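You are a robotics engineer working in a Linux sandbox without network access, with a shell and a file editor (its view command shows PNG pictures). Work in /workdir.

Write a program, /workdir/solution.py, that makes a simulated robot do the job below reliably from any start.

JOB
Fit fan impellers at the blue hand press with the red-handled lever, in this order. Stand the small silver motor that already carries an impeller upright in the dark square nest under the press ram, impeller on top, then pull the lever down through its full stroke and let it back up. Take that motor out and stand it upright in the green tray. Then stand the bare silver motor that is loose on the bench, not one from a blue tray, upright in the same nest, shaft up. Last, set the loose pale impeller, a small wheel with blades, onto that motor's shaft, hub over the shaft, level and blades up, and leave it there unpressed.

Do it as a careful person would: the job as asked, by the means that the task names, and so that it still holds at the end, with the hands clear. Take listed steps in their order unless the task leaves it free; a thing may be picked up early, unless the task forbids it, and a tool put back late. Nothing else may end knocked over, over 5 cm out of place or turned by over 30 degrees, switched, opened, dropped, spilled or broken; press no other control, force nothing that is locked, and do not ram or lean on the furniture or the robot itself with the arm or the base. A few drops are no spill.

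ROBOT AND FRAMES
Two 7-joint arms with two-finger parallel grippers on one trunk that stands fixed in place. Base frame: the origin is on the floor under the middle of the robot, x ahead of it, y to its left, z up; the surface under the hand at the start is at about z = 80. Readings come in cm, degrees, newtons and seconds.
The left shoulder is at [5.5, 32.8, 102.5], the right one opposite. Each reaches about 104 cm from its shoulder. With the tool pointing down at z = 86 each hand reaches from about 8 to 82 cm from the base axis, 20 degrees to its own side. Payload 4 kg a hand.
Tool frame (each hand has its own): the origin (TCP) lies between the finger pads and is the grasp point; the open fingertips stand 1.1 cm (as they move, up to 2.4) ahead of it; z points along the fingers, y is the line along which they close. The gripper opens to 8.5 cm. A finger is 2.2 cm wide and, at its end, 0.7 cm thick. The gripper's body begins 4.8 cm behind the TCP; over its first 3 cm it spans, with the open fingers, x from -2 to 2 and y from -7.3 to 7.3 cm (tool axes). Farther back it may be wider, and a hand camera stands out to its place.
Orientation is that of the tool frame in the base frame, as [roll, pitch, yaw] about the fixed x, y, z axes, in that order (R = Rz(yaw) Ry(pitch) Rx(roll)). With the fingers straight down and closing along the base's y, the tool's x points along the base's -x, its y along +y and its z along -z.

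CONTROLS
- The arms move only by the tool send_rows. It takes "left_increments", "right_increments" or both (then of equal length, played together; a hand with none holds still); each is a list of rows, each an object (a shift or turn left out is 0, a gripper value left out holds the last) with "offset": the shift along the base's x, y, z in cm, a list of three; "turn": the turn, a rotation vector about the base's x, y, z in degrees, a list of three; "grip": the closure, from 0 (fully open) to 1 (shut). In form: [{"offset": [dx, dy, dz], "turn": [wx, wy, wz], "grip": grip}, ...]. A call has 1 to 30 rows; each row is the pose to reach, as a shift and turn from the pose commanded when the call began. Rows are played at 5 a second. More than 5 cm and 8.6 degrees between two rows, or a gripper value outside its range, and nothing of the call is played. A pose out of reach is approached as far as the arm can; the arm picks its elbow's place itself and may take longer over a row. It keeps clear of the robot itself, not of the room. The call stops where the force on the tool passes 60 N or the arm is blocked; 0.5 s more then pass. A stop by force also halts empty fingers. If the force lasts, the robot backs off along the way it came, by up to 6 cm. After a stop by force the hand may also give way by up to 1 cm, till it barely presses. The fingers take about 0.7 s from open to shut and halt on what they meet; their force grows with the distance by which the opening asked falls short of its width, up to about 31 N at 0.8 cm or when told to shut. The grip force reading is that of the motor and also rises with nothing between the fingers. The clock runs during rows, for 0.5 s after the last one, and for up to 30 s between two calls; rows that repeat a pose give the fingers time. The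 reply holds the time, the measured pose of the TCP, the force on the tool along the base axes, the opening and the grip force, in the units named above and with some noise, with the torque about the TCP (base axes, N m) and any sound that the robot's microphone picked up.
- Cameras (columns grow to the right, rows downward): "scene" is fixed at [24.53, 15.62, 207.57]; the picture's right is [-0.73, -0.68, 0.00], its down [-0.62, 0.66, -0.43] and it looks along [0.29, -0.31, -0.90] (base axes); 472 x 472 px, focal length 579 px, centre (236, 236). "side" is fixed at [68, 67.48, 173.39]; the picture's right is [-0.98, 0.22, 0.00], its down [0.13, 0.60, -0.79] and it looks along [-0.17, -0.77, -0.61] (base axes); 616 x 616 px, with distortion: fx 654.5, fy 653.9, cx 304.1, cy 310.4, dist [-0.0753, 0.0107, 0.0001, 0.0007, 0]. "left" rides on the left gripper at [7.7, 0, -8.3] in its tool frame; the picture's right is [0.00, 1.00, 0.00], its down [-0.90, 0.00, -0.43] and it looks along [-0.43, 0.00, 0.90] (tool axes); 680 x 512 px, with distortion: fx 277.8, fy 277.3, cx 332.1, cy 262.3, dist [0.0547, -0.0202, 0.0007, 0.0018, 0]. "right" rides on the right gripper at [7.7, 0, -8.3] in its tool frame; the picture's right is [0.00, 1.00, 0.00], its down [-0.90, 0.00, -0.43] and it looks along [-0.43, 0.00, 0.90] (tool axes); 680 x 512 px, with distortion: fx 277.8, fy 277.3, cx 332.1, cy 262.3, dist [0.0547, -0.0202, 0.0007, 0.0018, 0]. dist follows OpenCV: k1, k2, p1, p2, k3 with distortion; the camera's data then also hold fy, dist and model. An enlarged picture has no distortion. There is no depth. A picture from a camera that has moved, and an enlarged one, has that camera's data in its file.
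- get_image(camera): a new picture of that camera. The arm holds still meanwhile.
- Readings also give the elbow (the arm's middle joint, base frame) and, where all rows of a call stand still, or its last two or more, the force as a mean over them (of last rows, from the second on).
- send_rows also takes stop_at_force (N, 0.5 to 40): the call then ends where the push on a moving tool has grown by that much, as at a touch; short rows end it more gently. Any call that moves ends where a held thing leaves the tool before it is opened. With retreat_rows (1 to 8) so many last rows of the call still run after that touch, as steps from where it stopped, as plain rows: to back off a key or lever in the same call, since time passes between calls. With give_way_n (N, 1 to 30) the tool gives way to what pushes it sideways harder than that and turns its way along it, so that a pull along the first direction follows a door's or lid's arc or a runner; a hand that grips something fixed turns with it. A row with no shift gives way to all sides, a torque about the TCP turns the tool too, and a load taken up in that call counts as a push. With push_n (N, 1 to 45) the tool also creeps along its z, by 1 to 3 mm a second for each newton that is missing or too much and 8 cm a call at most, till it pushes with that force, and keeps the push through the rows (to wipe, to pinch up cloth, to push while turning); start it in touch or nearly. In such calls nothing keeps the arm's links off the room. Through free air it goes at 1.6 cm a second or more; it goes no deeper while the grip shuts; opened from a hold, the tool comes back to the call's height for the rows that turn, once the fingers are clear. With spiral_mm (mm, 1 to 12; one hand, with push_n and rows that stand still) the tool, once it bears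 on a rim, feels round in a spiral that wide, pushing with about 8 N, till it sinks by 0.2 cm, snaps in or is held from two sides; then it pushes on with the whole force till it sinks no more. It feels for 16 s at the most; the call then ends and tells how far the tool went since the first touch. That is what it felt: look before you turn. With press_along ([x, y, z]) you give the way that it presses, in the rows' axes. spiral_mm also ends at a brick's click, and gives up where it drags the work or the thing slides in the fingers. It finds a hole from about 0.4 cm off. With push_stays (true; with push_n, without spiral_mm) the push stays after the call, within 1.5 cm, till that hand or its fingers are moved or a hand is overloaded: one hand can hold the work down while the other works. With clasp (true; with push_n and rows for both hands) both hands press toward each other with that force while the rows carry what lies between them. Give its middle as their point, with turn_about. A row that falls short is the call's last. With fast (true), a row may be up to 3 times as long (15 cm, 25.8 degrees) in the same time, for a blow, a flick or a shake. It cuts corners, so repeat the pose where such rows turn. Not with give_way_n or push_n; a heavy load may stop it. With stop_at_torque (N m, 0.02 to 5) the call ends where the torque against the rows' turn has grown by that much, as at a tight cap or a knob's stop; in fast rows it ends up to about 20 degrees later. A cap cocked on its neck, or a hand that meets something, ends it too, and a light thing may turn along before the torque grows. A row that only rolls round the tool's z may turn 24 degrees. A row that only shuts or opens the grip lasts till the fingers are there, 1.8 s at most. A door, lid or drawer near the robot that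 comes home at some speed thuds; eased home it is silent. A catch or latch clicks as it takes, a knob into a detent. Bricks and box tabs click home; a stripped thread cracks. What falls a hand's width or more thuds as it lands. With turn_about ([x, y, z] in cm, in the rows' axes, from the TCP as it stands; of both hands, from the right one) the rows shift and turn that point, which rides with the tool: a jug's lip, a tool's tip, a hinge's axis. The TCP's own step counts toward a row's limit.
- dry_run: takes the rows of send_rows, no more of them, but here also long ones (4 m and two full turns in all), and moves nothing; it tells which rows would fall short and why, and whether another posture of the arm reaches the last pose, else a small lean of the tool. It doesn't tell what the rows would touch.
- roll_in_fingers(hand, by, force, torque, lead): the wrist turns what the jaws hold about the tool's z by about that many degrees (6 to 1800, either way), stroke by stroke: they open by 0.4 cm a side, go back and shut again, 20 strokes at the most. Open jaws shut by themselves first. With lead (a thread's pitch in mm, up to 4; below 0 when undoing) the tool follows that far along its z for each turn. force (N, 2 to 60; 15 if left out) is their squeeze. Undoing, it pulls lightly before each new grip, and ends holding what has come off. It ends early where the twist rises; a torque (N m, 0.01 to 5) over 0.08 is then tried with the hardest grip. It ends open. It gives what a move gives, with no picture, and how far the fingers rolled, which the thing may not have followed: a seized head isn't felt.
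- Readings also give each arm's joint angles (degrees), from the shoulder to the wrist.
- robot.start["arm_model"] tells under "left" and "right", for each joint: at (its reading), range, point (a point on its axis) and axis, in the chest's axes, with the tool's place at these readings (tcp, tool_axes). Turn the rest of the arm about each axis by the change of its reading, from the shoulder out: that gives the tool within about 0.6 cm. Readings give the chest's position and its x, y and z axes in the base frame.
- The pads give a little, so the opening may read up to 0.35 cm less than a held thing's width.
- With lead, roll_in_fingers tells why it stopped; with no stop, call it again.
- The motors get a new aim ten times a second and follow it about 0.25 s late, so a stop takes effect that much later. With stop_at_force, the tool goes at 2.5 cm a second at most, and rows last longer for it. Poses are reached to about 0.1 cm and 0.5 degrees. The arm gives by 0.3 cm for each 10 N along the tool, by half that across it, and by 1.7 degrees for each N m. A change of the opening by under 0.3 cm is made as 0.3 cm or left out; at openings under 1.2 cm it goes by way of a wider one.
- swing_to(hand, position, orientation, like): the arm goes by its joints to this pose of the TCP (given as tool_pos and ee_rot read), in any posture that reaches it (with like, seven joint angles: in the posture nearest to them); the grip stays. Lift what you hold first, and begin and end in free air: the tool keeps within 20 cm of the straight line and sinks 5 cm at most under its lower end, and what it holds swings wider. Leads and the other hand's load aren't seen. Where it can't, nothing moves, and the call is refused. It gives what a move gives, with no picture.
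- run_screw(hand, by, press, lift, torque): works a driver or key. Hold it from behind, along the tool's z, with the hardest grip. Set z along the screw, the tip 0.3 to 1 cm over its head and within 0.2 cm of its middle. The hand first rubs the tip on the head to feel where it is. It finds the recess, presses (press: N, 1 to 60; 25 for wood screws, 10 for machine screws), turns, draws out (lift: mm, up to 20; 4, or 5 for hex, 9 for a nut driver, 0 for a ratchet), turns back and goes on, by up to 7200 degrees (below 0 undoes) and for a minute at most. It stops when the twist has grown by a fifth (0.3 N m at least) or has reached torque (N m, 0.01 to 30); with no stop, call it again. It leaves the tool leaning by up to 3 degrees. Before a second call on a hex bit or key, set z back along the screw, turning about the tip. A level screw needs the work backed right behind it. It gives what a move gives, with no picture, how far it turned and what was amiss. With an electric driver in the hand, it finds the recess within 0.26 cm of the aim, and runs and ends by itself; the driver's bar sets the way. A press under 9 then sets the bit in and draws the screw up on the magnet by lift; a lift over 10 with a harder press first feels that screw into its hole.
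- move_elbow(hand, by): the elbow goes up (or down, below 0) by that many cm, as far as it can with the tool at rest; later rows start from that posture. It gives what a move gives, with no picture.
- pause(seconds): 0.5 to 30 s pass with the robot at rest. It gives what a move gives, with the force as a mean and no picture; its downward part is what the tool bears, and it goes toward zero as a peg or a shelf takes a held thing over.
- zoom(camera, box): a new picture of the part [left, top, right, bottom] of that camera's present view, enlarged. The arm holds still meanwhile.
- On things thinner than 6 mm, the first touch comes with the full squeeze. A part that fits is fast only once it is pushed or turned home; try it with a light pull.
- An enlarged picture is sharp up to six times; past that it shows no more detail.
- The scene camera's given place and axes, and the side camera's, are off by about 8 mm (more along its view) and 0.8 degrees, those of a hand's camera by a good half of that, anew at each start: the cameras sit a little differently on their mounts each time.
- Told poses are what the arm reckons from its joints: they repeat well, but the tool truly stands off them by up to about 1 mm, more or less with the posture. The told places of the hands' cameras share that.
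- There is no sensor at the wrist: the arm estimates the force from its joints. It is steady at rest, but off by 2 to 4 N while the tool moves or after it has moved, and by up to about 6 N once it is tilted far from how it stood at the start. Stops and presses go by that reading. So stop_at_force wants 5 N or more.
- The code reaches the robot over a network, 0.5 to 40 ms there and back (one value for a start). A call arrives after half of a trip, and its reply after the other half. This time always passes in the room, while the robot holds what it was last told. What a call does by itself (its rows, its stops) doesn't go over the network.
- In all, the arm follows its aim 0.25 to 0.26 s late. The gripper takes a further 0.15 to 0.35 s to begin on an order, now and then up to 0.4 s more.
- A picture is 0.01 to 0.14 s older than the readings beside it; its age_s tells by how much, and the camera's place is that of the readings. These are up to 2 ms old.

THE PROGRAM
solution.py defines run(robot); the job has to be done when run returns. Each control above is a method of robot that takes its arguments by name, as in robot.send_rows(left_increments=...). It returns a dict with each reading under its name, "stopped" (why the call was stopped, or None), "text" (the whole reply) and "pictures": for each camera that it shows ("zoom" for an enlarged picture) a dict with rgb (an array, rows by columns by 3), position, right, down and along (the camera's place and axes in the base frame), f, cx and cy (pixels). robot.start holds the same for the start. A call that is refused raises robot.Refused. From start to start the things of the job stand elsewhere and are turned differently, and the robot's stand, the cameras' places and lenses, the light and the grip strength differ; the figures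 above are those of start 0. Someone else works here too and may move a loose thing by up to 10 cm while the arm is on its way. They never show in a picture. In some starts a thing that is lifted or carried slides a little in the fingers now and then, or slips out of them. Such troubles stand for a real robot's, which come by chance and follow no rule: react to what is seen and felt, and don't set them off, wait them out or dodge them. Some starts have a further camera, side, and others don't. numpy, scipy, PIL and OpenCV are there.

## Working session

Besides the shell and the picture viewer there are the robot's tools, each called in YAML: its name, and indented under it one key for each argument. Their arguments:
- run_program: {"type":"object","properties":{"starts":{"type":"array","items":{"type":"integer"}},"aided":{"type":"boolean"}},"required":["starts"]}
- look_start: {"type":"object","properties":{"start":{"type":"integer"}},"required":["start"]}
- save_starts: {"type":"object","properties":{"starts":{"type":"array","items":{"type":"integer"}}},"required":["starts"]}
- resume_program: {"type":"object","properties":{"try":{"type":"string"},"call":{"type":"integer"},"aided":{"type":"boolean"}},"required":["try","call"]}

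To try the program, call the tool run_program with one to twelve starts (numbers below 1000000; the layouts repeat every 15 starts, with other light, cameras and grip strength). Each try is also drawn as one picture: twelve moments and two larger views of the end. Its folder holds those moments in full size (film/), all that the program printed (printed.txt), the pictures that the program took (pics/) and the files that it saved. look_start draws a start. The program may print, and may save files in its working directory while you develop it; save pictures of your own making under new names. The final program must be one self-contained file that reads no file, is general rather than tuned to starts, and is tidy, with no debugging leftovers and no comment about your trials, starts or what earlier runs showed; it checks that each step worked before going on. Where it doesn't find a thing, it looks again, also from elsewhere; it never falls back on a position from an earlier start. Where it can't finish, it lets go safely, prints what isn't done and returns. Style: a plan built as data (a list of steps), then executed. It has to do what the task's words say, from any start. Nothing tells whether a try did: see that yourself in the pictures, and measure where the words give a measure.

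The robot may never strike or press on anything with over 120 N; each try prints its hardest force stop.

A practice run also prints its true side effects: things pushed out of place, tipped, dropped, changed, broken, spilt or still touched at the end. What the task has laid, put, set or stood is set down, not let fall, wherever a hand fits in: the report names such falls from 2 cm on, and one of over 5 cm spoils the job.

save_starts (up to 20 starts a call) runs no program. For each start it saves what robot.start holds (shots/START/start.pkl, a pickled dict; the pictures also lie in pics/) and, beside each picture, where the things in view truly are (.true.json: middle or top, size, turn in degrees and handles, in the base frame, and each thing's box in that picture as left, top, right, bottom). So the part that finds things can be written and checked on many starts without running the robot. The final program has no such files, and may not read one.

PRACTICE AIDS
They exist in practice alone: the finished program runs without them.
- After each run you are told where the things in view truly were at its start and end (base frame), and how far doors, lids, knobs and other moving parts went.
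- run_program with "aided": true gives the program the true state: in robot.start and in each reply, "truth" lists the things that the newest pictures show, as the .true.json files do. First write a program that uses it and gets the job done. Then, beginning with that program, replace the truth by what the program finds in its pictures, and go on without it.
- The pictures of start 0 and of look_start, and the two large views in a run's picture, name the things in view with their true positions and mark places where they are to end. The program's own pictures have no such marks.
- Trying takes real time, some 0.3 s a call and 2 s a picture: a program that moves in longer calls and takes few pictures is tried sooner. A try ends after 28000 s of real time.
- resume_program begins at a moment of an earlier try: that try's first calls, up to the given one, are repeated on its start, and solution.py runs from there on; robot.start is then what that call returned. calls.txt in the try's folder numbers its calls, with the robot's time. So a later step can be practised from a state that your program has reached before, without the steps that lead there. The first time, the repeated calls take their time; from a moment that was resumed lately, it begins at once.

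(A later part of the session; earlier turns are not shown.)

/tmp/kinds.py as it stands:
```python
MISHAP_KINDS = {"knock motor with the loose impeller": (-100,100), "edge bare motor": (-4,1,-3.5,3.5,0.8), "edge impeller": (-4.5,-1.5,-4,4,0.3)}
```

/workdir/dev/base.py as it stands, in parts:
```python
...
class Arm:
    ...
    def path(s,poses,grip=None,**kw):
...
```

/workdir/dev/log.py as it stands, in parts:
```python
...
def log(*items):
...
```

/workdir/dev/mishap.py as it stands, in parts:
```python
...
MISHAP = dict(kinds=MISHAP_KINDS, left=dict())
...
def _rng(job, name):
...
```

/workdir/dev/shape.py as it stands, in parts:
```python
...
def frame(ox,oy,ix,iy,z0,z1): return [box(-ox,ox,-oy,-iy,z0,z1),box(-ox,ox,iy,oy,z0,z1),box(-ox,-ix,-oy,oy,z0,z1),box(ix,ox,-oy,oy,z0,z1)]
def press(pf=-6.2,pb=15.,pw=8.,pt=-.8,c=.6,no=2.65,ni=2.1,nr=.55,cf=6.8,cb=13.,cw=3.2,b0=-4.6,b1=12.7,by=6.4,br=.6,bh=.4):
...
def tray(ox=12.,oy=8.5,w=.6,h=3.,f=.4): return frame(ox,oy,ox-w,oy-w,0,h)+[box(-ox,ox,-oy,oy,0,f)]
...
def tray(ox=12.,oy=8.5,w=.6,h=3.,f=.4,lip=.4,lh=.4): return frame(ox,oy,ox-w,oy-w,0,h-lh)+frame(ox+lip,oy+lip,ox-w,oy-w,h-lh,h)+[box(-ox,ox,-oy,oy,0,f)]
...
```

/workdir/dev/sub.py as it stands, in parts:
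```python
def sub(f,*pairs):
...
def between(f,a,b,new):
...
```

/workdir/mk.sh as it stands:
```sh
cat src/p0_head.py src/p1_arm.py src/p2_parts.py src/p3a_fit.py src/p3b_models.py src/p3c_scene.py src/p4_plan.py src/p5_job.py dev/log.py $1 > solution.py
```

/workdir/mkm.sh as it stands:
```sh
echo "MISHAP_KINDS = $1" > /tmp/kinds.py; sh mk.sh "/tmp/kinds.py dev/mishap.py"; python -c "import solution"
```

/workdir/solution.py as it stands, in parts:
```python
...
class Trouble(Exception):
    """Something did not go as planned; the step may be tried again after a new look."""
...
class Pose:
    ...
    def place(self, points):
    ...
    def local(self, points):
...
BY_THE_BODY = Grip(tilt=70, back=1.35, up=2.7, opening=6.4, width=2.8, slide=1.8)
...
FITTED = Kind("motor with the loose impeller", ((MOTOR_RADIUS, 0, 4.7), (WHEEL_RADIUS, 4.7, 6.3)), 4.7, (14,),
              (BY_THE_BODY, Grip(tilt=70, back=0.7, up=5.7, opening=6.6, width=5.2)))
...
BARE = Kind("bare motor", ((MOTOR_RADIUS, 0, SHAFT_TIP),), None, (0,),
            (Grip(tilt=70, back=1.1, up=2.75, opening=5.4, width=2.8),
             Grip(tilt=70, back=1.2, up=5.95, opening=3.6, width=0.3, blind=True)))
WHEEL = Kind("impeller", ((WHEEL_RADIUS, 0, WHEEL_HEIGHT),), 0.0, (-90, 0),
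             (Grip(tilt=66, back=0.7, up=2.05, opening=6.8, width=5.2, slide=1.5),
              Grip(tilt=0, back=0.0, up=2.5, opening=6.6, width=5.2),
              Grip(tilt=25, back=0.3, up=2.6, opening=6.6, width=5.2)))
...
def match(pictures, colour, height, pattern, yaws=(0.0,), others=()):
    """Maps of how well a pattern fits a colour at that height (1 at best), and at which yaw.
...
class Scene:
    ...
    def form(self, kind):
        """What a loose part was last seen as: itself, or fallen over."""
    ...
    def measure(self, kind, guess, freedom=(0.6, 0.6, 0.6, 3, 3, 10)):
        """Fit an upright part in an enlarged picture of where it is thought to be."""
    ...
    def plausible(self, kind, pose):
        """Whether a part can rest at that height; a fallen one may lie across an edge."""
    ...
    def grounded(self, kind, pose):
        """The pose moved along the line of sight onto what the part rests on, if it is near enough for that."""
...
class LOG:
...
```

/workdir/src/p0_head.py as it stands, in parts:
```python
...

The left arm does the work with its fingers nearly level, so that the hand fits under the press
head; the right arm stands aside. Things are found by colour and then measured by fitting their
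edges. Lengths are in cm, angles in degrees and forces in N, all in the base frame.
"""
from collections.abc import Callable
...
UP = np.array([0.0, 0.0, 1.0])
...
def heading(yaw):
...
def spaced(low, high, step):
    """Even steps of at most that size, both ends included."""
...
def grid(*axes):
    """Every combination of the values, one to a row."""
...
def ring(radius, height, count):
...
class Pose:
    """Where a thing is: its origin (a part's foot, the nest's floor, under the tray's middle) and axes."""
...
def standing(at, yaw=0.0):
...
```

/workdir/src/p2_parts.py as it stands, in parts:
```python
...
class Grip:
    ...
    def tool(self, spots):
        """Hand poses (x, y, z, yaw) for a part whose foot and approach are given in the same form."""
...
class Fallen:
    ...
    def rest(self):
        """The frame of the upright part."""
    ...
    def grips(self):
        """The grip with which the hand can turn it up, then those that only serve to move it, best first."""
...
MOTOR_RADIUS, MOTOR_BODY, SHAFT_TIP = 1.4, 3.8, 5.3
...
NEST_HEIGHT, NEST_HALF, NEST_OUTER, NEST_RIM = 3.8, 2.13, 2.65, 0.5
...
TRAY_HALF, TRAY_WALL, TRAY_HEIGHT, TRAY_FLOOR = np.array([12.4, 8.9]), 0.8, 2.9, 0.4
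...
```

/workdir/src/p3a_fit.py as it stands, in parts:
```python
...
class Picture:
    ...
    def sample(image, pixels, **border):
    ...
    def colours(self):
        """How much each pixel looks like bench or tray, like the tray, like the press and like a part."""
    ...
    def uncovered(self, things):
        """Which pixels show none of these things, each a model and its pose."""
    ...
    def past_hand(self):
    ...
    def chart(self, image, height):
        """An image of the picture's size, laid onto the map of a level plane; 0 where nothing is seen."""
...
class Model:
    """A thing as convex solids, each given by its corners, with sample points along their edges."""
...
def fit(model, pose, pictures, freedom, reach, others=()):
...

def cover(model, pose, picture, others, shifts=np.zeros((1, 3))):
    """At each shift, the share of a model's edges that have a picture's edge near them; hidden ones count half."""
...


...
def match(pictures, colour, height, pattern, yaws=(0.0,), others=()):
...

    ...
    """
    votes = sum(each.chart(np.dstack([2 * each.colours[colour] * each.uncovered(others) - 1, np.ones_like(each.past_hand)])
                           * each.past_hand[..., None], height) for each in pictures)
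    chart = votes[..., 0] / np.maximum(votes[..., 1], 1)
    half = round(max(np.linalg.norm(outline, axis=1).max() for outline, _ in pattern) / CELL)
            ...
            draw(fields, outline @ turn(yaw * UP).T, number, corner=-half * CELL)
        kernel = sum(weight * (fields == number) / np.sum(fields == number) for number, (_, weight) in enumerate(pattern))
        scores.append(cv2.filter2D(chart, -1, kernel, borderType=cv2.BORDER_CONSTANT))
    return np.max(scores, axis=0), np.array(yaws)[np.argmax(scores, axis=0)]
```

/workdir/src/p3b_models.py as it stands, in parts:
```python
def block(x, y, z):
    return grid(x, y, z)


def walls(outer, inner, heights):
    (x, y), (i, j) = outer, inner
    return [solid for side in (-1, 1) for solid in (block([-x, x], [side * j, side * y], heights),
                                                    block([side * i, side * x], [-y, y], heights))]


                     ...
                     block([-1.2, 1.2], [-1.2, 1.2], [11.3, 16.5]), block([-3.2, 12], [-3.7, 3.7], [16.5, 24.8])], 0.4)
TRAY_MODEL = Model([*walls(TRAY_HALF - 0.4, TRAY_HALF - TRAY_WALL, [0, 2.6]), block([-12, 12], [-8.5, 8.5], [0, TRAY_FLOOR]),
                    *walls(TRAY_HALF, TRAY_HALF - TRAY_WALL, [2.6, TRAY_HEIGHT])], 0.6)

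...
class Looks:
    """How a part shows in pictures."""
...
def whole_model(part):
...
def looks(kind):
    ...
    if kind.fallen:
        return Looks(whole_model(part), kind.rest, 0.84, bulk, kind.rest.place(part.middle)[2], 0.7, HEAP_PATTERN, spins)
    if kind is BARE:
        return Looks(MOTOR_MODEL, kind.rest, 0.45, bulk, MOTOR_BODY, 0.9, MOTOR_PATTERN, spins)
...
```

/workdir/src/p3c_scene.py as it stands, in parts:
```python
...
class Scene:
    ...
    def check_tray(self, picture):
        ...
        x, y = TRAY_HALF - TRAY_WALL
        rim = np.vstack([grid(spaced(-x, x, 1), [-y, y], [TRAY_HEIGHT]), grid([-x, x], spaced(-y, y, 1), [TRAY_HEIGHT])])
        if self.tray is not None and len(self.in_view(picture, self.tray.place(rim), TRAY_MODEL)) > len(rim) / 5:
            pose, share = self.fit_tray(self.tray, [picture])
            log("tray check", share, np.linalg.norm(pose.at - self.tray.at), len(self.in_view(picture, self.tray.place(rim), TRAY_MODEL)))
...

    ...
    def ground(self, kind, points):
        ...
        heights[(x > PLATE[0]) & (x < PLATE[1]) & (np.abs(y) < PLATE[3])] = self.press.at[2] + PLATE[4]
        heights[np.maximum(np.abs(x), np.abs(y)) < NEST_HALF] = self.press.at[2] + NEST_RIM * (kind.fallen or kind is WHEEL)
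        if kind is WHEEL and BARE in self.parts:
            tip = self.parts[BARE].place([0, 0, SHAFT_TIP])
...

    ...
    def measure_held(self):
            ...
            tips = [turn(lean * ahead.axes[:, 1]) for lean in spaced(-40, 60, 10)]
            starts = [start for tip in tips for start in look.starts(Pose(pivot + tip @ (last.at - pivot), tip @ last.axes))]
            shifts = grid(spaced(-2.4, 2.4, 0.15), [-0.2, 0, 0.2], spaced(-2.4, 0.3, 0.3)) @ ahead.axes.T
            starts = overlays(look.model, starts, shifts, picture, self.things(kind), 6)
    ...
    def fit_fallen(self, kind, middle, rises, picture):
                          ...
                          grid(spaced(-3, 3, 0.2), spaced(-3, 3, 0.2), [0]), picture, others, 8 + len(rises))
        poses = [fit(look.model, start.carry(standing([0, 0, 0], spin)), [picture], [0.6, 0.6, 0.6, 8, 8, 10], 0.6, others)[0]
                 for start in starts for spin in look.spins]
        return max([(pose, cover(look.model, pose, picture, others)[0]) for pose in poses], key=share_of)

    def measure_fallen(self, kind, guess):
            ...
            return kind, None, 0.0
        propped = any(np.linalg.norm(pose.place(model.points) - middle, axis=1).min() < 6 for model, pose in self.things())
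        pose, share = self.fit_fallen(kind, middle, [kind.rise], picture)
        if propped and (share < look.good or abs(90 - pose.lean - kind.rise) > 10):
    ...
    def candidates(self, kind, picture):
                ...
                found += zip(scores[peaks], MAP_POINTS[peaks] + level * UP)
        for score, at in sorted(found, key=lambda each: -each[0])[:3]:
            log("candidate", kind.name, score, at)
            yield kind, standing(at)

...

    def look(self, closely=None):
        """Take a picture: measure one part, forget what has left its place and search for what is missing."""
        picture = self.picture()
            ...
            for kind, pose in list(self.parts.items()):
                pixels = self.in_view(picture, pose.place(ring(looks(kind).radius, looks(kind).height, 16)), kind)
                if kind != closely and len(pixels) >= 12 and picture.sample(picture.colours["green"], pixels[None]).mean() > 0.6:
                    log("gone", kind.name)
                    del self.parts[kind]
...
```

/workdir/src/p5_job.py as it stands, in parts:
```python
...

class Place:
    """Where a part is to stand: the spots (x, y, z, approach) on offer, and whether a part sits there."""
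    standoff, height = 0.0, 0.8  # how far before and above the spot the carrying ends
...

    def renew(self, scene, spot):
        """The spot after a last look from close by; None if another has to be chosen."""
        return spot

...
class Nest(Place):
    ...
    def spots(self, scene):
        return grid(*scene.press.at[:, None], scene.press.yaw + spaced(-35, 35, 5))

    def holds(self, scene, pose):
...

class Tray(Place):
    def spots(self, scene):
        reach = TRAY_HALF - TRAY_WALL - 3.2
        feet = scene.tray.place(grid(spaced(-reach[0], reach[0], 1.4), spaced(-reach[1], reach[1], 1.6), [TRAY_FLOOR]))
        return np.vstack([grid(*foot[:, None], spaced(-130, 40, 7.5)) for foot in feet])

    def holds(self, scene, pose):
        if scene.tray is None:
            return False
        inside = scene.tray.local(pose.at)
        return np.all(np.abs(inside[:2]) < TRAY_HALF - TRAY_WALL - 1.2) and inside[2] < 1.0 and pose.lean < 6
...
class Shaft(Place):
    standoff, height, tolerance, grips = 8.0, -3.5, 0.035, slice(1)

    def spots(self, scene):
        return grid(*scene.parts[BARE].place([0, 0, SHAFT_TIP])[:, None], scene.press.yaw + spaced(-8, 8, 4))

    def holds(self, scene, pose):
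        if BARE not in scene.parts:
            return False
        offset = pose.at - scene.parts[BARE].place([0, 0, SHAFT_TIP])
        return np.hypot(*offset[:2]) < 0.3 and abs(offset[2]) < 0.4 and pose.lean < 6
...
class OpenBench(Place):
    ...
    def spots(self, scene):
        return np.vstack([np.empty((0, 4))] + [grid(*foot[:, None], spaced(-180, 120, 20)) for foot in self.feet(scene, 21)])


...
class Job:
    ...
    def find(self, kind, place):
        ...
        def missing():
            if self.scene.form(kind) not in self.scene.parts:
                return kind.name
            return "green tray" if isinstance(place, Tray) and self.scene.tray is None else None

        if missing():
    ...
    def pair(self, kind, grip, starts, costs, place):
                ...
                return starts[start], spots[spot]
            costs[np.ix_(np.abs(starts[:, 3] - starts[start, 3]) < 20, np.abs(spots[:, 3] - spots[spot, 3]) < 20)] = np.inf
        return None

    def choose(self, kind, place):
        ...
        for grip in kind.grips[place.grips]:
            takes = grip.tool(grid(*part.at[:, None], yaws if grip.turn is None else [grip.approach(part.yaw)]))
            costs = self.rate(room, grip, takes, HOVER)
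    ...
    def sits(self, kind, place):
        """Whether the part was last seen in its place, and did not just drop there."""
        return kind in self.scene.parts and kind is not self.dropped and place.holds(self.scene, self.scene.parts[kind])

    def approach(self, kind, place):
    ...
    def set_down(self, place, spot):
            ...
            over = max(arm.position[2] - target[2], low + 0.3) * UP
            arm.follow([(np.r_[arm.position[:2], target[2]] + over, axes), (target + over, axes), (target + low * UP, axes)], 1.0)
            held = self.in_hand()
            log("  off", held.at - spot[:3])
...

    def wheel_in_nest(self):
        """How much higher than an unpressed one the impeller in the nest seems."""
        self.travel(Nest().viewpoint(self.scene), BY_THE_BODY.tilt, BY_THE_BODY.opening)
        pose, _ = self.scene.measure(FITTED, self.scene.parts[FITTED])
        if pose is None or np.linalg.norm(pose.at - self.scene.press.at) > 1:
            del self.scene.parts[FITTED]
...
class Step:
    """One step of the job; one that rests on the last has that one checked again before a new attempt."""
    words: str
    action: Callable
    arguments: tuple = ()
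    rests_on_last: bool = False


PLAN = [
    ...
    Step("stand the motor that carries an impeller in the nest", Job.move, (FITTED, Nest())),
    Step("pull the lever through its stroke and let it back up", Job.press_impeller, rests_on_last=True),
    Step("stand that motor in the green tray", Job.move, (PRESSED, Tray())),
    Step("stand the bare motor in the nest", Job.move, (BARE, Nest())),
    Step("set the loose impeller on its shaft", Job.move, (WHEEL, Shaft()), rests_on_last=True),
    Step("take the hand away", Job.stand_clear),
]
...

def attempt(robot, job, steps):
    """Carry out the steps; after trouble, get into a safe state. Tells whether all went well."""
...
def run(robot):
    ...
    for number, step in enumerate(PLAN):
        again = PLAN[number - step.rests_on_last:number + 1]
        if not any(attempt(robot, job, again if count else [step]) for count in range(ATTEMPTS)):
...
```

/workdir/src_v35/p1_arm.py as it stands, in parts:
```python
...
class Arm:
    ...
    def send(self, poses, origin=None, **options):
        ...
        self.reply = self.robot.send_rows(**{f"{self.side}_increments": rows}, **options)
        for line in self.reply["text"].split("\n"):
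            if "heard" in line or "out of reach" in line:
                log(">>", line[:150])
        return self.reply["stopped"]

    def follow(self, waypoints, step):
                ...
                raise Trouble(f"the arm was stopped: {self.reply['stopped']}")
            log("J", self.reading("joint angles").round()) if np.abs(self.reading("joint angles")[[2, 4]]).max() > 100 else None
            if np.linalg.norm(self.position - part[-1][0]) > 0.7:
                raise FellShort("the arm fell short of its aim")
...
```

View /workdir/runs/038_start128/film.png

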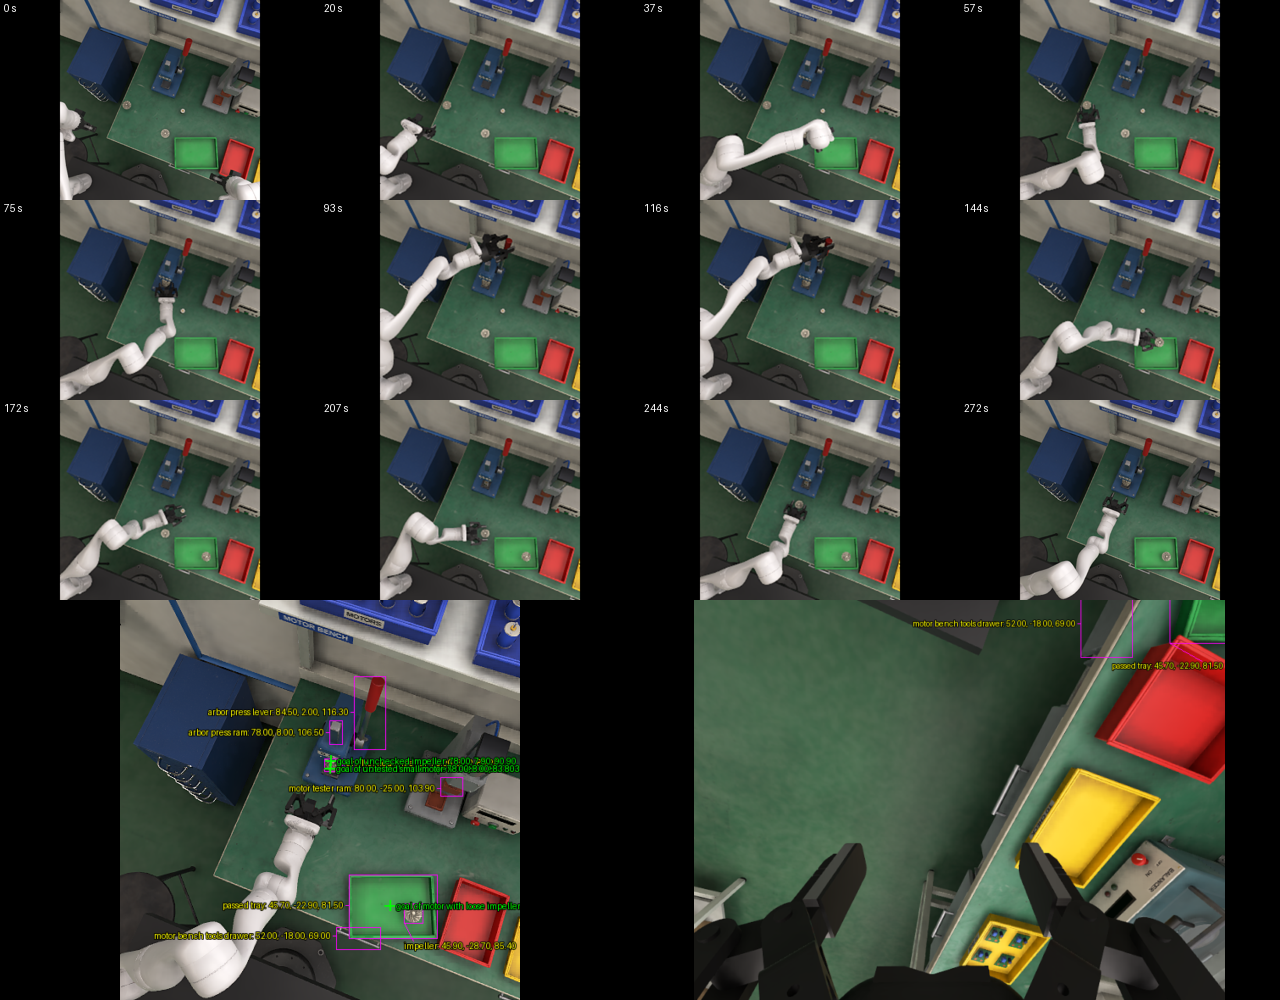

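```bash
cd /workdir && rm -rf src_v38 && cp -r src src_v38 && cp solution.py solution_v38.py && cat > /tmp/e1.py <<'EOF'
import sys; sys.path.insert(0,'dev')
from sub import *
sub('p1_arm.py',
('''        for line in self.reply["text"].split("\\n"):
            if "heard" in line or "out of reach" in line:
                log(">>", line[:150])
''', '''        log(*[">> " + line[:150] for line in self.reply["text"].split("\\n") if "heard" in line or "out of reach" in line])
'''),
('''            log("J", self.reading("joint angles").round()) if np.abs(self.reading("joint angles")[[2, 4]]).max() > 100 else None
''', ''))
sub('p4_plan.py' if False else 'p5_job.py',
('''    def renew(self, scene, spot):
        """The spot after a last look from close by; None if another has to be chosen."""
''', '''    def missing(self, scene):
        """What the place consists of, if that is not known to be there."""
        return None

    def renew(self, scene, spot):
        """The spot after a last look from close by; None if another has to be chosen."""
'''),
('''class Tray(Place):
    def spots(self, scene):
''', '''class Tray(Place):
    def missing(self, scene):
        return "green tray" if scene.tray is None else None

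    def spots(self, scene):
'''),
('''    standoff, height, tolerance, grips = 8.0, -3.5, 0.035, slice(1)

''', '''    standoff, height, tolerance, grips = 8.0, -3.5, 0.035, slice(1)

    def missing(self, scene):
        return None if BARE in scene.parts and Nest().holds(scene, scene.parts[BARE]) else "motor in the nest"

'''),
('''        if BARE not in scene.parts:
            return False
        offset = pose.at - scene.parts[BARE]''', '''        offset = pose.at - scene.parts[BARE]'''),
('''        if scene.tray is None:
            return False
        inside = scene.tray.local(pose.at)''', '''        inside = scene.tray.local(pose.at)'''),
('''            if self.scene.form(kind) not in self.scene.parts:
                return kind.name
            return "green tray" if isinstance(place, Tray) and self.scene.tray is None else None
''', '''            return place.missing(self.scene) if self.scene.form(kind) in self.scene.parts else kind.name
'''),
('''        return kind in self.scene.parts and kind is not self.dropped and place.holds(self.scene, self.scene.parts[kind])
''', '''        known = kind in self.scene.parts and not place.missing(self.scene)
        return known and kind is not self.dropped and place.holds(self.scene, self.scene.parts[kind])
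'''),
('''    def wheel_in_nest(self):
        """How much higher than an unpressed one the impeller in the nest seems."""
        self.travel(Nest().viewpoint(self.scene), BY_THE_BODY.tilt, BY_THE_BODY.opening)
        pose, _ = self.scene.measure(FITTED, self.scene.parts[FITTED])
''', '''    def measure_in_nest(self, kind):
        self.travel(Nest().viewpoint(self.scene), BY_THE_BODY.tilt, self.arm.opening)
        return self.scene.measure(kind, self.scene.parts[kind])[0]

    def sight_shaft(self):
        """Measure the bare motor in the nest from above, unless the impeller hides it."""
        pose = self.measure_in_nest(BARE)
        if pose is not None and self.scene.plausible(BARE, pose):
            self.scene.parts[BARE] = self.scene.grounded(BARE, pose)
        if not self.sits(BARE, Nest()):
            raise Trouble("the bare motor has shifted in the nest")

    def wheel_in_nest(self):
        """How much higher than an unpressed one the impeller in the nest seems."""
        pose = self.measure_in_nest(FITTED)
'''),
('''    """One step of the job; one that rests on the last has that one checked again before a new attempt."""
''', '''    """One step of the job; the steps that it builds on, so many before it, are run again before a new attempt."""
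'''),
('''    rests_on_last: bool = False
''', '''    builds_on: int = 0
'''),
('''Job.press_impeller, rests_on_last=True),''', '''Job.press_impeller, builds_on=1),'''),
('''    Step("set the loose impeller on its shaft", Job.move, (WHEEL, Shaft()), rests_on_last=True),
''', '''    Step("measure where its shaft stands", Job.sight_shaft, builds_on=1),
    Step("set the loose impeller on that shaft", Job.move, (WHEEL, Shaft()), builds_on=2),
'''),
('''PLAN[number - step.rests_on_last:number + 1]''', '''PLAN[number - step.builds_on:number + 1]'''),
)
EOF
python /tmp/e1.py && sed -i 's/    if LOG.job is not None:\r\?$/    if LOG.job is not None and items:/' dev/log.py && grep -n "items:" dev/log.py; awk 'length > 120 {print FILENAME": "FNR": "length}' src/*.py; for s in 124 125 126 127 128 129 130 131 132 133 134 135; do grep -E "bare motor [0-9]|snapped bare" runs/038_start$s/log.txt | tail -3 | cut -c1-70 | tr '\n' '|'; echo; done
```

```text
13:    if LOG.job is not None and items:
src/p1_arm.py: 117: 122
src/p3a_fit.py: 226: 123
src/p3a_fit.py: 235: 122
src/p3b_models.py: 50: 125
src/p3b_models.py: 90: 121
src/p3c_scene.py: 106: 121
src/p3c_scene.py: 109: 138
src/p3c_scene.py: 134: 124
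src/p3c_scene.py: 172: 125
src/p3c_scene.py: 184: 126
src/p3c_scene.py: 195: 123
src/p3c_scene.py: 264: 129
src/p5_job.py: 101: 125
src/p5_job.py: 286: 123
src/p5_job.py: 387: 130
src/p5_job.py: 606: 153
192 bare motor 0.55 [68.01 7.90 83.82] -10.75 0.04|192    snapped bare motor [67.98 7.90 83.89]|209 bare motor 0.54 [67.94 7.87 83.85] -10.75 0.00|
190 bare motor 0.62 [72.91 13.02 83.76] -0.40 0.59|190    snapped bare motor [72.91 13.02 83.88]|211 bare motor 0.53 [72.95 13.00 83.81] -0.40 0.00|
193 bare motor 0.63 [68.02 7.80 83.80] 13.93 0.46|193    snapped bare motor [67.99 7.81 83.91]|212 bare motor 0.51 [67.92 7.86 83.90] 13.93 0.00|
186 bare motor 0.65 [73.06 13.10 83.77] -31.70 0.62|186    snapped bare motor [73.05 13.09 83.88]|206 bare motor 0.54 [73.05 13.08 83.83] -31.70 0.00|
195 bare motor 0.69 [77.98 7.97 83.79] -23.71 0.53|195    snapped bare motor [77.97 7.96 83.90]|250 bare motor 0.61 [77.95 7.95 83.83] -23.71 0.00|
212 bare motor 0.63 [72.91 22.86 83.83] -11.41 0.62|212    snapped bare motor [72.91 22.88 83.93]|231 bare motor 0.53 [72.84 22.96 83.86] -11.41 0.00|
198 bare motor 0.59 [67.96 7.99 83.79] -12.31 0.35|198    snapped bare motor [67.95 7.99 83.88]|216 bare motor 0.54 [67.92 7.98 83.83] -12.31 0.00|
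186 bare motor 0.59 [68.03 7.80 83.75] 7.35 0.07|186    snapped bare motor [68.00 7.80 83.81]|207 bare motor 0.54 [67.93 7.81 83.80] 7.35 0.00|
242 bare motor 0.54 [67.89 12.96 83.78] 13.86 0.49|242    snapped bare motor [67.89 12.96 83.87]|264 bare motor 0.51 [67.84 12.97 83.81] 13.86 0.00|
189 bare motor 0.63 [77.95 17.98 83.79] -28.58 0.45|189    snapped bare motor [77.95 17.98 83.88]|207 bare motor 0.54 [77.93 18.03 83.83] -28.58 0.00|
191 bare motor 0.64 [82.87 12.87 83.80] 21.43 0.54|191    snapped bare motor [82.86 12.87 83.91]|210 bare motor 0.53 [82.85 12.87 83.84] 21.43 0.00|
389 bare motor 0.62 [67.92 3.16 83.75] 15.90 0.47|389    snapped bare motor [67.92 3.16 83.83]|410 bare motor 0.52 [67.89 3.15 83.83] 15.90 0.00|
```

```bash
cd /workdir && cat > /tmp/e2.py <<'EOF'
import sys; sys.path.insert(0,'dev')
from sub import *
sub('p3a_fit.py',
('''    votes = sum(each.chart(np.dstack([2 * each.colours[colour] * each.uncovered(others) - 1, np.ones_like(each.past_hand)])
                           * each.past_hand[..., None], height) for each in pictures)
''', '''    votes = 0
    for picture in pictures:
        vote = 2 * picture.colours[colour] * picture.uncovered(others) - 1
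        votes += picture.chart(np.dstack([vote * picture.past_hand, picture.past_hand]), height)
'''),
('''        kernel = sum(weight * (fields == number) / np.sum(fields == number) for number, (_, weight) in enumerate(pattern))
''', '''        kernel = sum(weight * (fields == number) / np.sum(fields == number)
                     for number, (_, weight) in enumerate(pattern))
'''),
('''def cover(model, pose, picture, others, shifts=np.zeros((1, 3))):''', '''def cover(model, pose, picture, others, shifts):'''),
)
sub('p3b_models.py',
('''def block(x, y, z):
    return grid(x, y, z)
''', '''# --------------------------------------------------------------------------------- how things look

def block(x, y, z):
    """Corners of a box, from its bounds."""
    return grid(x, y, z)
'''),
('''def walls(outer, inner, heights):
''', '''def walls(outer, inner, heights):
    """Four walls round the origin, from their outer and inner half sizes."""
'''),
('''TRAY_MODEL = Model([*walls(TRAY_HALF - 0.4, TRAY_HALF - TRAY_WALL, [0, 2.6]), block([-12, 12], [-8.5, 8.5], [0, TRAY_FLOOR]),
''', '''TRAY_MODEL = Model([block([-12, 12], [-8.5, 8.5], [0, TRAY_FLOOR]),
                    *walls(TRAY_HALF - 0.4, TRAY_HALF - TRAY_WALL, [0, 2.6]),
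'''),
('''        return Looks(whole_model(part), kind.rest, 0.84, bulk, kind.rest.place(part.middle)[2], 0.7, HEAP_PATTERN, spins)
''', '''        height = kind.rest.place(part.middle)[2]
        return Looks(whole_model(part), kind.rest, 0.84, bulk, height, 0.7, HEAP_PATTERN, spins)
'''),
)
sub('p3c_scene.py',
('''        rim = np.vstack([grid(spaced(-x, x, 1), [-y, y], [TRAY_HEIGHT]), grid([-x, x], spaced(-y, y, 1), [TRAY_HEIGHT])])
''', '''        rim = np.vstack([grid(spaced(-x, x, 1), [-y, y], [TRAY_HEIGHT]),
                         grid([-x, x], spaced(-y, y, 1), [TRAY_HEIGHT])])
'''),
('''        heights[np.maximum(np.abs(x), np.abs(y)) < NEST_HALF] = self.press.at[2] + NEST_RIM * (kind.fallen or kind is WHEEL)
''', '''        on_rim = kind.fallen or kind is WHEEL
        heights[np.maximum(np.abs(x), np.abs(y)) < NEST_HALF] = self.press.at[2] + NEST_RIM * on_rim
'''),
('''            starts = [start for tip in tips for start in look.starts(Pose(pivot + tip @ (last.at - pivot), tip @ last.axes))]
''', '''            tipped = [Pose(pivot + tip @ (last.at - pivot), tip @ last.axes) for tip in tips]
            starts = [start for pose in tipped for start in look.starts(pose)]
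'''),
('''        poses = [fit(look.model, start.carry(standing([0, 0, 0], spin)), [picture], [0.6, 0.6, 0.6, 8, 8, 10], 0.6, others)[0]
                 for start in starts for spin in look.spins]
        return max([(pose, cover(look.model, pose, picture, others)[0]) for pose in poses], key=share_of)
''', '''        starts = [start.carry(standing([0, 0, 0], spin)) for start in starts for spin in look.spins]
        poses = [fit(look.model, start, [picture], [0.6, 0.6, 0.6, 8, 8, 10], 0.6, others)[0] for start in starts]
        shares = [cover(look.model, pose, picture, others, np.zeros((1, 3)))[0] for pose in poses]
        return max(zip(poses, shares), key=share_of)
'''),
('''        propped = any(np.linalg.norm(pose.place(model.points) - middle, axis=1).min() < 6 for model, pose in self.things())
''', '''        neighbours = np.vstack([pose.place(model.points) for model, pose in self.things()])
        propped = np.linalg.norm(neighbours - middle, axis=1).min() < 6
'''),
('''                pixels = self.in_view(picture, pose.place(ring(looks(kind).radius, looks(kind).height, 16)), kind)
                if kind != closely and len(pixels) >= 12 and picture.sample(picture.colours["green"], pixels[None]).mean() > 0.6:
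''', '''                if kind != closely and self.vacated(kind, pose, picture):
'''),
('''    def look(self, closely=None):
''', '''    def vacated(self, kind, pose, picture):
        """Whether the picture shows bare bench or tray where the part should be."""
        pixels = self.in_view(picture, pose.place(ring(looks(kind).radius, looks(kind).height, 16)), kind)
        return len(pixels) >= 12 and picture.sample(picture.colours["green"], pixels[None]).mean() > 0.6

    def look(self, closely=None):
'''),
)
sub('p1_arm.py')
sub('p5_job.py',
('''BY_THE_BODY.tilt, self.arm.opening)
        return self.scene.measure(kind''', '''BY_THE_BODY.tilt, kind.grips[0].opening)
        return self.scene.measure(kind'''),
('''        return np.vstack([np.empty((0, 4))] + [grid(*foot[:, None], spaced(-180, 120, 20)) for foot in self.feet(scene, 21)])
''', '''        return from_all_sides(self.feet(scene, 21), spaced(-180, 120, 20))
'''),
('''        return np.vstack([grid(*foot[:, None], spaced(-130, 40, 7.5)) for foot in feet])
''', '''        return from_all_sides(feet, spaced(-130, 40, 7.5))
'''),
('''class Place:
''', '''def from_all_sides(feet, yaws):
    """Spots (x, y, z, approach): each foot with each heading."""
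    feet = np.reshape(feet, (-1, 3))
    return np.column_stack([np.repeat(feet, len(yaws), axis=0), np.tile(yaws, len(feet))])


class Place:
'''),
('''        return grid(*scene.press.at[:, None], scene.press.yaw + spaced(-35, 35, 5))
''', '''        return from_all_sides(scene.press.at, scene.press.yaw + spaced(-35, 35, 5))
'''),
('''        return grid(*scene.parts[BARE].place([0, 0, SHAFT_TIP])[:, None], scene.press.yaw + spaced(-8, 8, 4))
''', '''        return from_all_sides(scene.parts[BARE].place([0, 0, SHAFT_TIP]), scene.press.yaw + spaced(-8, 8, 4))
'''),
('''grip.tool(grid(*part.at[:, None], yaws if''', '''grip.tool(from_all_sides(part.at, yaws if'''),
('''            costs[np.ix_(np.abs(starts[:, 3] - starts[start, 3]) < 20, np.abs(spots[:, 3] - spots[spot, 3]) < 20)] = np.inf
''', '''            alike = np.abs(starts[:, 3] - starts[start, 3]) < 20, np.abs(spots[:, 3] - spots[spot, 3]) < 20
            costs[np.ix_(*alike)] = np.inf
'''),
('''            arm.follow([(np.r_[arm.position[:2], target[2]] + over, axes), (target + over, axes), (target + low * UP, axes)], 1.0)
''', '''            way = np.r_[arm.position[:2], target[2]] + over, target + over, target + low * UP
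            arm.follow([(position, axes) for position in way], 1.0)
'''),
)
EOF
sed -i "/^sub('p1_arm.py')$/d" /tmp/e2.py; python /tmp/e2.py; sed -i 's/from_all_sides/with_headings/g' src/p5_job.py; cat > mkf.sh <<'EOF'
cat src/p0_head.py src/p1_arm.py src/p2_parts.py src/p3a_fit.py src/p3b_models.py src/p3c_scene.py src/p4_plan.py src/p5_job.py | grep -v -E '^\s*(log\(|LOG\.job)' | python -c "import sys; sys.stdout.write(sys.stdin.read().rstrip() + '\n')" > solution.py
EOF
sh mkf.sh; python -m py_compile solution.py && awk 'length > 120 {print FNR": "length": "$0}' solution.py; grep -n "cover(" dev/*.py | head; cat > dev/unused.py <<'EOF'
import ast, re, sys, collections
src = open('solution.py').read(); tree = ast.parse(src)
names = collections.Counter(re.findall(r'[A-Za-z_]\w*', re.sub(r'""".*?"""|#.*', '', src, flags=re.S * 0)))
for node in ast.walk(tree):
    if isinstance(node, (ast.FunctionDef, ast.ClassDef)) and names[node.name] < 2: print('def', node.name)
    if isinstance(node, ast.alias) and names[node.asname or node.name] < 2: print('import', node.name)
    if isinstance(node, ast.Name) and isinstance(node.ctx, ast.Store) and names[node.id] < 2: print('name', node.id)
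    if isinstance(node, ast.Attribute) and isinstance(node.ctx, ast.Store) and names[node.attr] < 2: print('attr', node.attr)
    if isinstance(node, ast.FunctionDef):
        loads = {n.id for n in ast.walk(node) if isinstance(n, ast.Name) and isinstance(n.ctx, ast.Load)}
        for n in ast.walk(node):
            if isinstance(n, ast.Name) and isinstance(n.ctx, ast.Store) and n.id not in loads and n.id != '_': print('local', node.name, n.id)
        for a in node.args.args:
            if a.arg not in loads and a.arg != 'self': print('arg', node.name, a.arg)
EOF
python dev/unused.py
```

```text
dev/flip_eval.py:6:def cover(model,pose,pic,others):
dev/flip_eval.py:26:                row+=f" {sh:.2f}/{sh2:.2f} c{cover(model,p,pic,others):.2f}"
dev/log.py:36:    def recover(self):
def run
local candidates score
arg missing scene
arg renew scene
arg viewpoint scene
arg viewpoint tool
arg viewpoint scene
name score
```

```bash
cd /workdir && cat > /tmp/e3.py <<'EOF'
import sys; sys.path.insert(0,'dev')
from sub import *
sub('p3c_scene.py',
('''        for score, at in sorted(found, key=lambda each: -each[0])[:3]:
            log("candidate", kind.name, score, at)
''', '''        for _, at in sorted(found, key=lambda each: -each[0])[:3]:
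            log("candidate", kind.name, _, at)
'''))
sub('p0_head.py',
('''The left arm does the work with its fingers nearly level, so that the hand fits under the press
head; the right arm stands aside. Things are found by colour and then measured by fitting their
edges. Lengths are in cm, angles in degrees and forces in N, all in the base frame.
''', '''PLAN, at the end of this file, lists the steps; run() carries them out, and tries a step again
after a new look where its check fails. The left arm does the work with its fingers nearly level,
so that the hand fits under the press head; the right arm stands aside. Things are found by colour
in the pictures of the hand's camera and then measured by fitting their edges.

Lengths are in cm, angles in degrees and forces in N, in the base frame unless another is named.
'''))
between('p5_job.py', 'def attempt(robot, job, steps):', None, '''def attempt(job, steps):
    """Carry out the steps and tell whether all went well; whatever goes wrong, end with the hand empty and clear."""
    try:
        for step in steps:
            step.action(job, *step.arguments)
        return True
    except Exception as trouble:
        print(f"Trouble while trying to {step.words}: {trouble}.")
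        log("TROUBLE", repr(trouble), job.here, job.arm.tilt, job.arm.opening, [f"{f.name}:{f.lineno}" for f in __import__("traceback").extract_tb(trouble.__traceback__)][1:])
    try:
        job.recover()
    except Exception as trouble:
        print(f"Trouble while getting clear: {trouble}.")
        log("TROUBLE clear", repr(trouble), [f"{f.name}:{f.lineno}" for f in __import__("traceback").extract_tb(trouble.__traceback__)][1:])
    return False


def run(robot):
    job = Job(robot)
    LOG.job = job
    for number, step in enumerate(PLAN):
        again = PLAN[number - step.builds_on:number + 1]
        if not any(attempt(job, again if count else [step]) for count in range(ATTEMPTS)):
            print("Not done: " + "; ".join(each.words for each in PLAN[number:]) + ".")
            return
        log("DONE", step.words)
    print("The job is done.")
''')
EOF
python /tmp/e3.py && sh mkf.sh && python -m py_compile solution.py && python dev/unused.py && python - <<'EOF'
import re
L=open('/workdir/solution.py').read().split('\n')
for i,l in enumerate(L):
    if l.startswith('# ---') or re.match(r'(def|class|@)',l):
        b=0
        while i-b-1>=0 and L[i-b-1]=='': b+=1
        prev=L[i-b-1]
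        if not (b==2 or prev.startswith('@') or prev.startswith('# ---') and b==1): print(i+1,b,l[:60])
    if l.startswith('# ---') and len(l)!=100: print('len',i+1,len(l),l)
    if l!=l.rstrip(): print('ws',i+1)
print(len(L))
EOF
tail -62 solution.py; cat dev/mishap.py | head -80
```

```text
arg missing scene
arg renew scene
arg viewpoint scene
arg viewpoint tool
arg viewpoint scene
len 119 98 # ---------------------------------------------------------------------------------------- the arm
len 276 98 # -------------------------------------------------------------------------------------- the parts
len 433 98 # ------------------------------------------------------------------------------ pictures and fits
len 675 99 # --------------------------------------------------------------------------------- how things look
774 0 # ----------------------------------------------------------
len 774 98 # -------------------------------------------------------------------------------------- the scene
len 1045 97 # ------------------------------------------------------------------------------- finding the way
len 1167 98 # ------------------------------------------------------------------------------------- the places
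len 1296 98 # ---------------------------------------------------------------------------------------- the job
len 1741 98 # --------------------------------------------------------------------------------------- the plan
1788
            with suppress(Trouble, self.robot.Refused):
                bench = OpenBench(self.arm.position)
                self.set_down(bench, self.carry(bench))
        if self.holding():
            with suppress(self.robot.Refused):
                self.arm.lower_to_touch(self.arm.position[2] - self.scene.level - 1.5)
        if self.scene.load is not None:
            self.dropped = self.scene.load.kind.upright
            self.let_go()
        if self.scene.clutter is not None:
            self.stand_clear()
            self.scene.parts = {kind: pose for kind, pose in self.scene.parts.items() if not kind.fallen}
            self.scene.look()


# --------------------------------------------------------------------------------------- the plan

@dataclass(frozen=True)
class Step:
    """One step of the job; the steps that it builds on, so many before it, are run again before a new attempt."""
    words: str
    action: Callable
    arguments: tuple = ()
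    builds_on: int = 0


PLAN = [
    Step("look over the bench", Job.get_ready),
    Step("stand the motor that carries an impeller in the nest", Job.move, (FITTED, Nest())),
    Step("pull the lever through its stroke and let it back up", Job.press_impeller, builds_on=1),
    Step("stand that motor in the green tray", Job.move, (PRESSED, Tray())),
    Step("stand the bare motor in the nest", Job.move, (BARE, Nest())),
    Step("measure where its shaft stands", Job.sight_shaft, builds_on=1),
    Step("set the loose impeller on that shaft", Job.move, (WHEEL, Shaft()), builds_on=2),
    Step("take the hand away", Job.stand_clear),
]
ATTEMPTS = 8


def attempt(job, steps):
    """Carry out the steps and tell whether all went well; whatever goes wrong, end with the hand empty and clear."""
    try:
        for step in steps:
            step.action(job, *step.arguments)
        return True
    except Exception as trouble:
        print(f"Trouble while trying to {step.words}: {trouble}.")
    try:
        job.recover()
    except Exception as trouble:
        print(f"Trouble while getting clear: {trouble}.")
    return False


def run(robot):
    job = Job(robot)
    for number, step in enumerate(PLAN):
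        again = PLAN[number - step.builds_on:number + 1]
        if not any(attempt(job, again if count else [step]) for count in range(ATTEMPTS)):
            print("Not done: " + "; ".join(each.words for each in PLAN[number:]) + ".")
            return
    print("The job is done.")


# ---- practice harness: lets parts go in mid-carry, or knocks them over, to produce fallen parts
MISHAP = dict(kinds=MISHAP_KINDS, left=dict())
_follow = Job.follow


def _rng(job, name):
    return np.random.default_rng(int(np.asarray(job.robot.start["pictures"]["left"]["rgb"], np.int64).sum()) + len(name))


def _follow_and_lose(self, path, tilts, step):
    load = self.scene.load
    name = load and load.kind.name
    if load is None or name not in MISHAP["kinds"] or MISHAP["left"].get(name, 1) == 0:
        return _follow(self, path, tilts, step)
    MISHAP["left"][name] = 0
    rng = _rng(self, name)
    cut = int(len(path) * rng.uniform(*MISHAP["kinds"][name]))
    _follow(self, path[:max(cut, 3)], tilts, step)
    arm, room = self.arm, Room(self.scene)
    if load.kind is not WHEEL:
        for lift, tilt, roll in ((1.2, -42, 0), (2.0, 0, 42 * rng.choice([-1, 1]))):
            axes = tool_axes(arm.yaw, arm.tilt + tilt) @ turn([0, 0, roll])
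            cloud = hand_cloud(0, load.grip.opening) @ tool_axes(0, 0) @ (turn(-arm.yaw * UP) @ axes).T
            here = self.here + [0, 0, lift + MISHAP['kinds'].get('high', 0), 0]
            low, high = room.limits(np.array([here, here + np.r_[-3 * heading(arm.yaw) + 2 * UP, 0]]), cloud, 1.5)
            if low.max() + 0.5 < here[2] < high.min() - 3 and here[2] + cloud[:, 2].min() > self.scene.level + 0.7:
                start = arm.axes
                rotation = turn_between(start, axes)
                arm.follow([(here[:3], start), (here[:3], axes)], 1.0)
                arm.set_opening(load.grip.opening)
                arm.follow([(here[:3] - 3 * heading(here[3]) + 2 * UP, axes), (here[:3] - 3 * heading(here[3]) + 2 * UP, tool_axes(here[3], arm.tilt if tilt else load.grip.tilt))], 1.5)
                break
        else:
            arm.set_opening(load.grip.opening)
    else:
        arm.set_opening(6.8)
    log("MISHAP", name, self.here)
    raise Trouble("practice mishap")


Job.follow = _follow_and_lose
_put = Job.put


def _put_and_knock(self, kind, place):
    """Knock a motor over in the nest: a bare or fitted one once it is there, a pressed one before it is taken."""
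    name = "knock " + kind.name
    due = name in MISHAP["kinds"] and MISHAP["left"].get(name, 1)
    if not (due and kind is PRESSED):
        _put(self, kind, place)
    if due and (kind is PRESSED or isinstance(place, Nest)):
        MISHAP["left"][name] = 0
        arm, at, way = self.arm, self.scene.parts[kind].at, heading(_rng(self, name).uniform(*MISHAP["kinds"][name]))
        self.travel(Nest().viewpoint(self.scene), 70, 0)
        axes = arm.axes
        tip = at + (3.2 if kind is BARE else 5.0) * UP - 1.9 * axes[:, 2]
        reach = kind.bulk[-1][0] + 1.5
        arm.follow([(np.r_[(tip - reach * way)[:2], arm.position[2]], axes), (tip - reach * way, axes)], 1.0)
        arm.feel_along((reach + 1.2) * way, 12)
        arm.shift(3 * UP)
        arm.set_opening(6)
        log("MISHAP", name, way)
        del self.scene.parts[kind]
        raise Trouble("practice mishap")


Job.put = _put_and_knock
_arm_follow = Arm.follow


def _arm_follow_and_lose(self, waypoints, step):
    """Open the fingers somewhere on the last approach to a place."""
    job = LOG.job
    load = job and job.scene.load
    name = load and "late " + load.kind.name
    if name in MISHAP["kinds"] and MISHAP["left"].get(name, 1) and len(waypoints) == 3 and step == 1.0:
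        MISHAP["left"][name] = 0
        part = _rng(job, name).uniform(*MISHAP["kinds"][name])
```

```bash
cd /workdir && python - <<'EOF'
import re,glob
for f in sorted(glob.glob('src/*.py')):
    s=open(f).read()
    s=re.sub(r'^# -+ (.*)$', lambda m: '# '+'-'*(97-len(m[1]))+' '+m[1], s, flags=re.M)
    s=s.strip('\n')+'\n\n\n'
    s=s.replace('with suppress(Trouble, self.robot.Refused):','with suppress(Exception):')
    open(f,'w').write(s)
EOF
sh mkf.sh && python -m py_compile solution.py && grep -n -B3 -A1 "^# ---" solution.py | cut -c1-110 | head -60; sh mkm.sh '{"late impeller": (0.6, 1.0)}' && python -m py_compile solution.py && sed -n 76,100p dev/mishap.py
```

```text
116-    return Pose(np.array(at, float), turn(yaw * UP))
117-
118-
119:# ------------------------------------------------------------------------------------------ the arm
120-
--
273-        self.reply = self.robot.send_rows(**{f"{self.side}_increments": rows})
274-
275-
276:# ---------------------------------------------------------------------------------------- the parts
277-
--
430-            ((-x, x, -y, wall - y), (-x, x, y - wall, y), (-x, wall - x, -y, y), (x - wall, x, -y, y))]
431-
432-
433:# -------------------------------------------------------------------------------- pictures and fits
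434-
--
672-    return np.max(scores, axis=0), np.array(yaws)[np.argmax(scores, axis=0)]
673-
674-
675:# ---------------------------------------------------------------------------------- how things look
676-
--
773-    return Looks(WHEEL_MODEL, standing(kind.wheel * UP), 0.55, bulk, kind.wheel + 0.6, 1.9, WHEEL_PATTERN,
774-
775-
776:# ---------------------------------------------------------------------------------------- the scene
777-
--
1044-        return picture
1045-
1046-
1047:# ---------------------------------------------------------------------------------- finding the way
1048-
--
1166-    return None
1167-
1168-
1169:# --------------------------------------------------------------------------------------- the places
1170-
--
1295-        return spots
1296-
1297-
1298:# ------------------------------------------------------------------------------------------ the job
1299-
--
1740-            self.scene.look()
1741-
1742-
1743:# ----------------------------------------------------------------------------------------- the plan
1744-
    load = job and job.scene.load
    name = load and "late " + load.kind.name
    if name in MISHAP["kinds"] and MISHAP["left"].get(name, 1) and len(waypoints) == 3 and step == 1.0:
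        MISHAP["left"][name] = 0
        part = _rng(job, name).uniform(*MISHAP["kinds"][name])
        first, second = waypoints[:2]
        goal = first[0] + part * (second[0] - first[0])
        _arm_follow(self, [first], step)
        count = int(np.linalg.norm(goal - self.position)) + 1
        rows = [{"offset": ((goal - self.position) * min(k / count, 1)).tolist()} for k in range(1, count + 1)]
        rows[max(count - 2, 0)]["grip"] = 1 - load.grip.opening / FULL_OPENING
        self.reply = self.robot.send_rows(left_increments=rows)
        log("MISHAP", name, part, job.here)
        raise Trouble("practice mishap")
    return _arm_follow(self, waypoints, step)


Arm.follow = _arm_follow_and_lose
_carry = Job.carry


def _carry_and_spill(self, place, spot=None):
    """Open the fingers, moving forward, over a chosen patch of the press."""
    kind, grip = self.scene.load.kind, self.scene.load.grip
    name = "edge " + kind.name
```

```bash
cd /workdir && cat >> dev/mishap.py <<'EOF'


_spots = Shaft.spots


def _spots_off(self, scene):
    """Falsify the shaft's place once."""
    if "miss" in MISHAP["kinds"] and MISHAP["left"].get("miss", 1):
        MISHAP["left"]["miss"] = 0
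        rng = _rng(LOG.job, "miss")
        off = rng.uniform(*MISHAP["kinds"]["miss"]) * heading(rng.uniform(0, 360))
        scene.parts[BARE] = Pose(scene.parts[BARE].at + off, scene.parts[BARE].axes)
        log("MISHAP miss", off)
    return _spots(self, scene)


Shaft.spots = _spots_off
EOF
sh mkm.sh '{"miss": (0.18, 0.32)}' && python -m py_compile solution.py && echo ok
```

```text
ok
```

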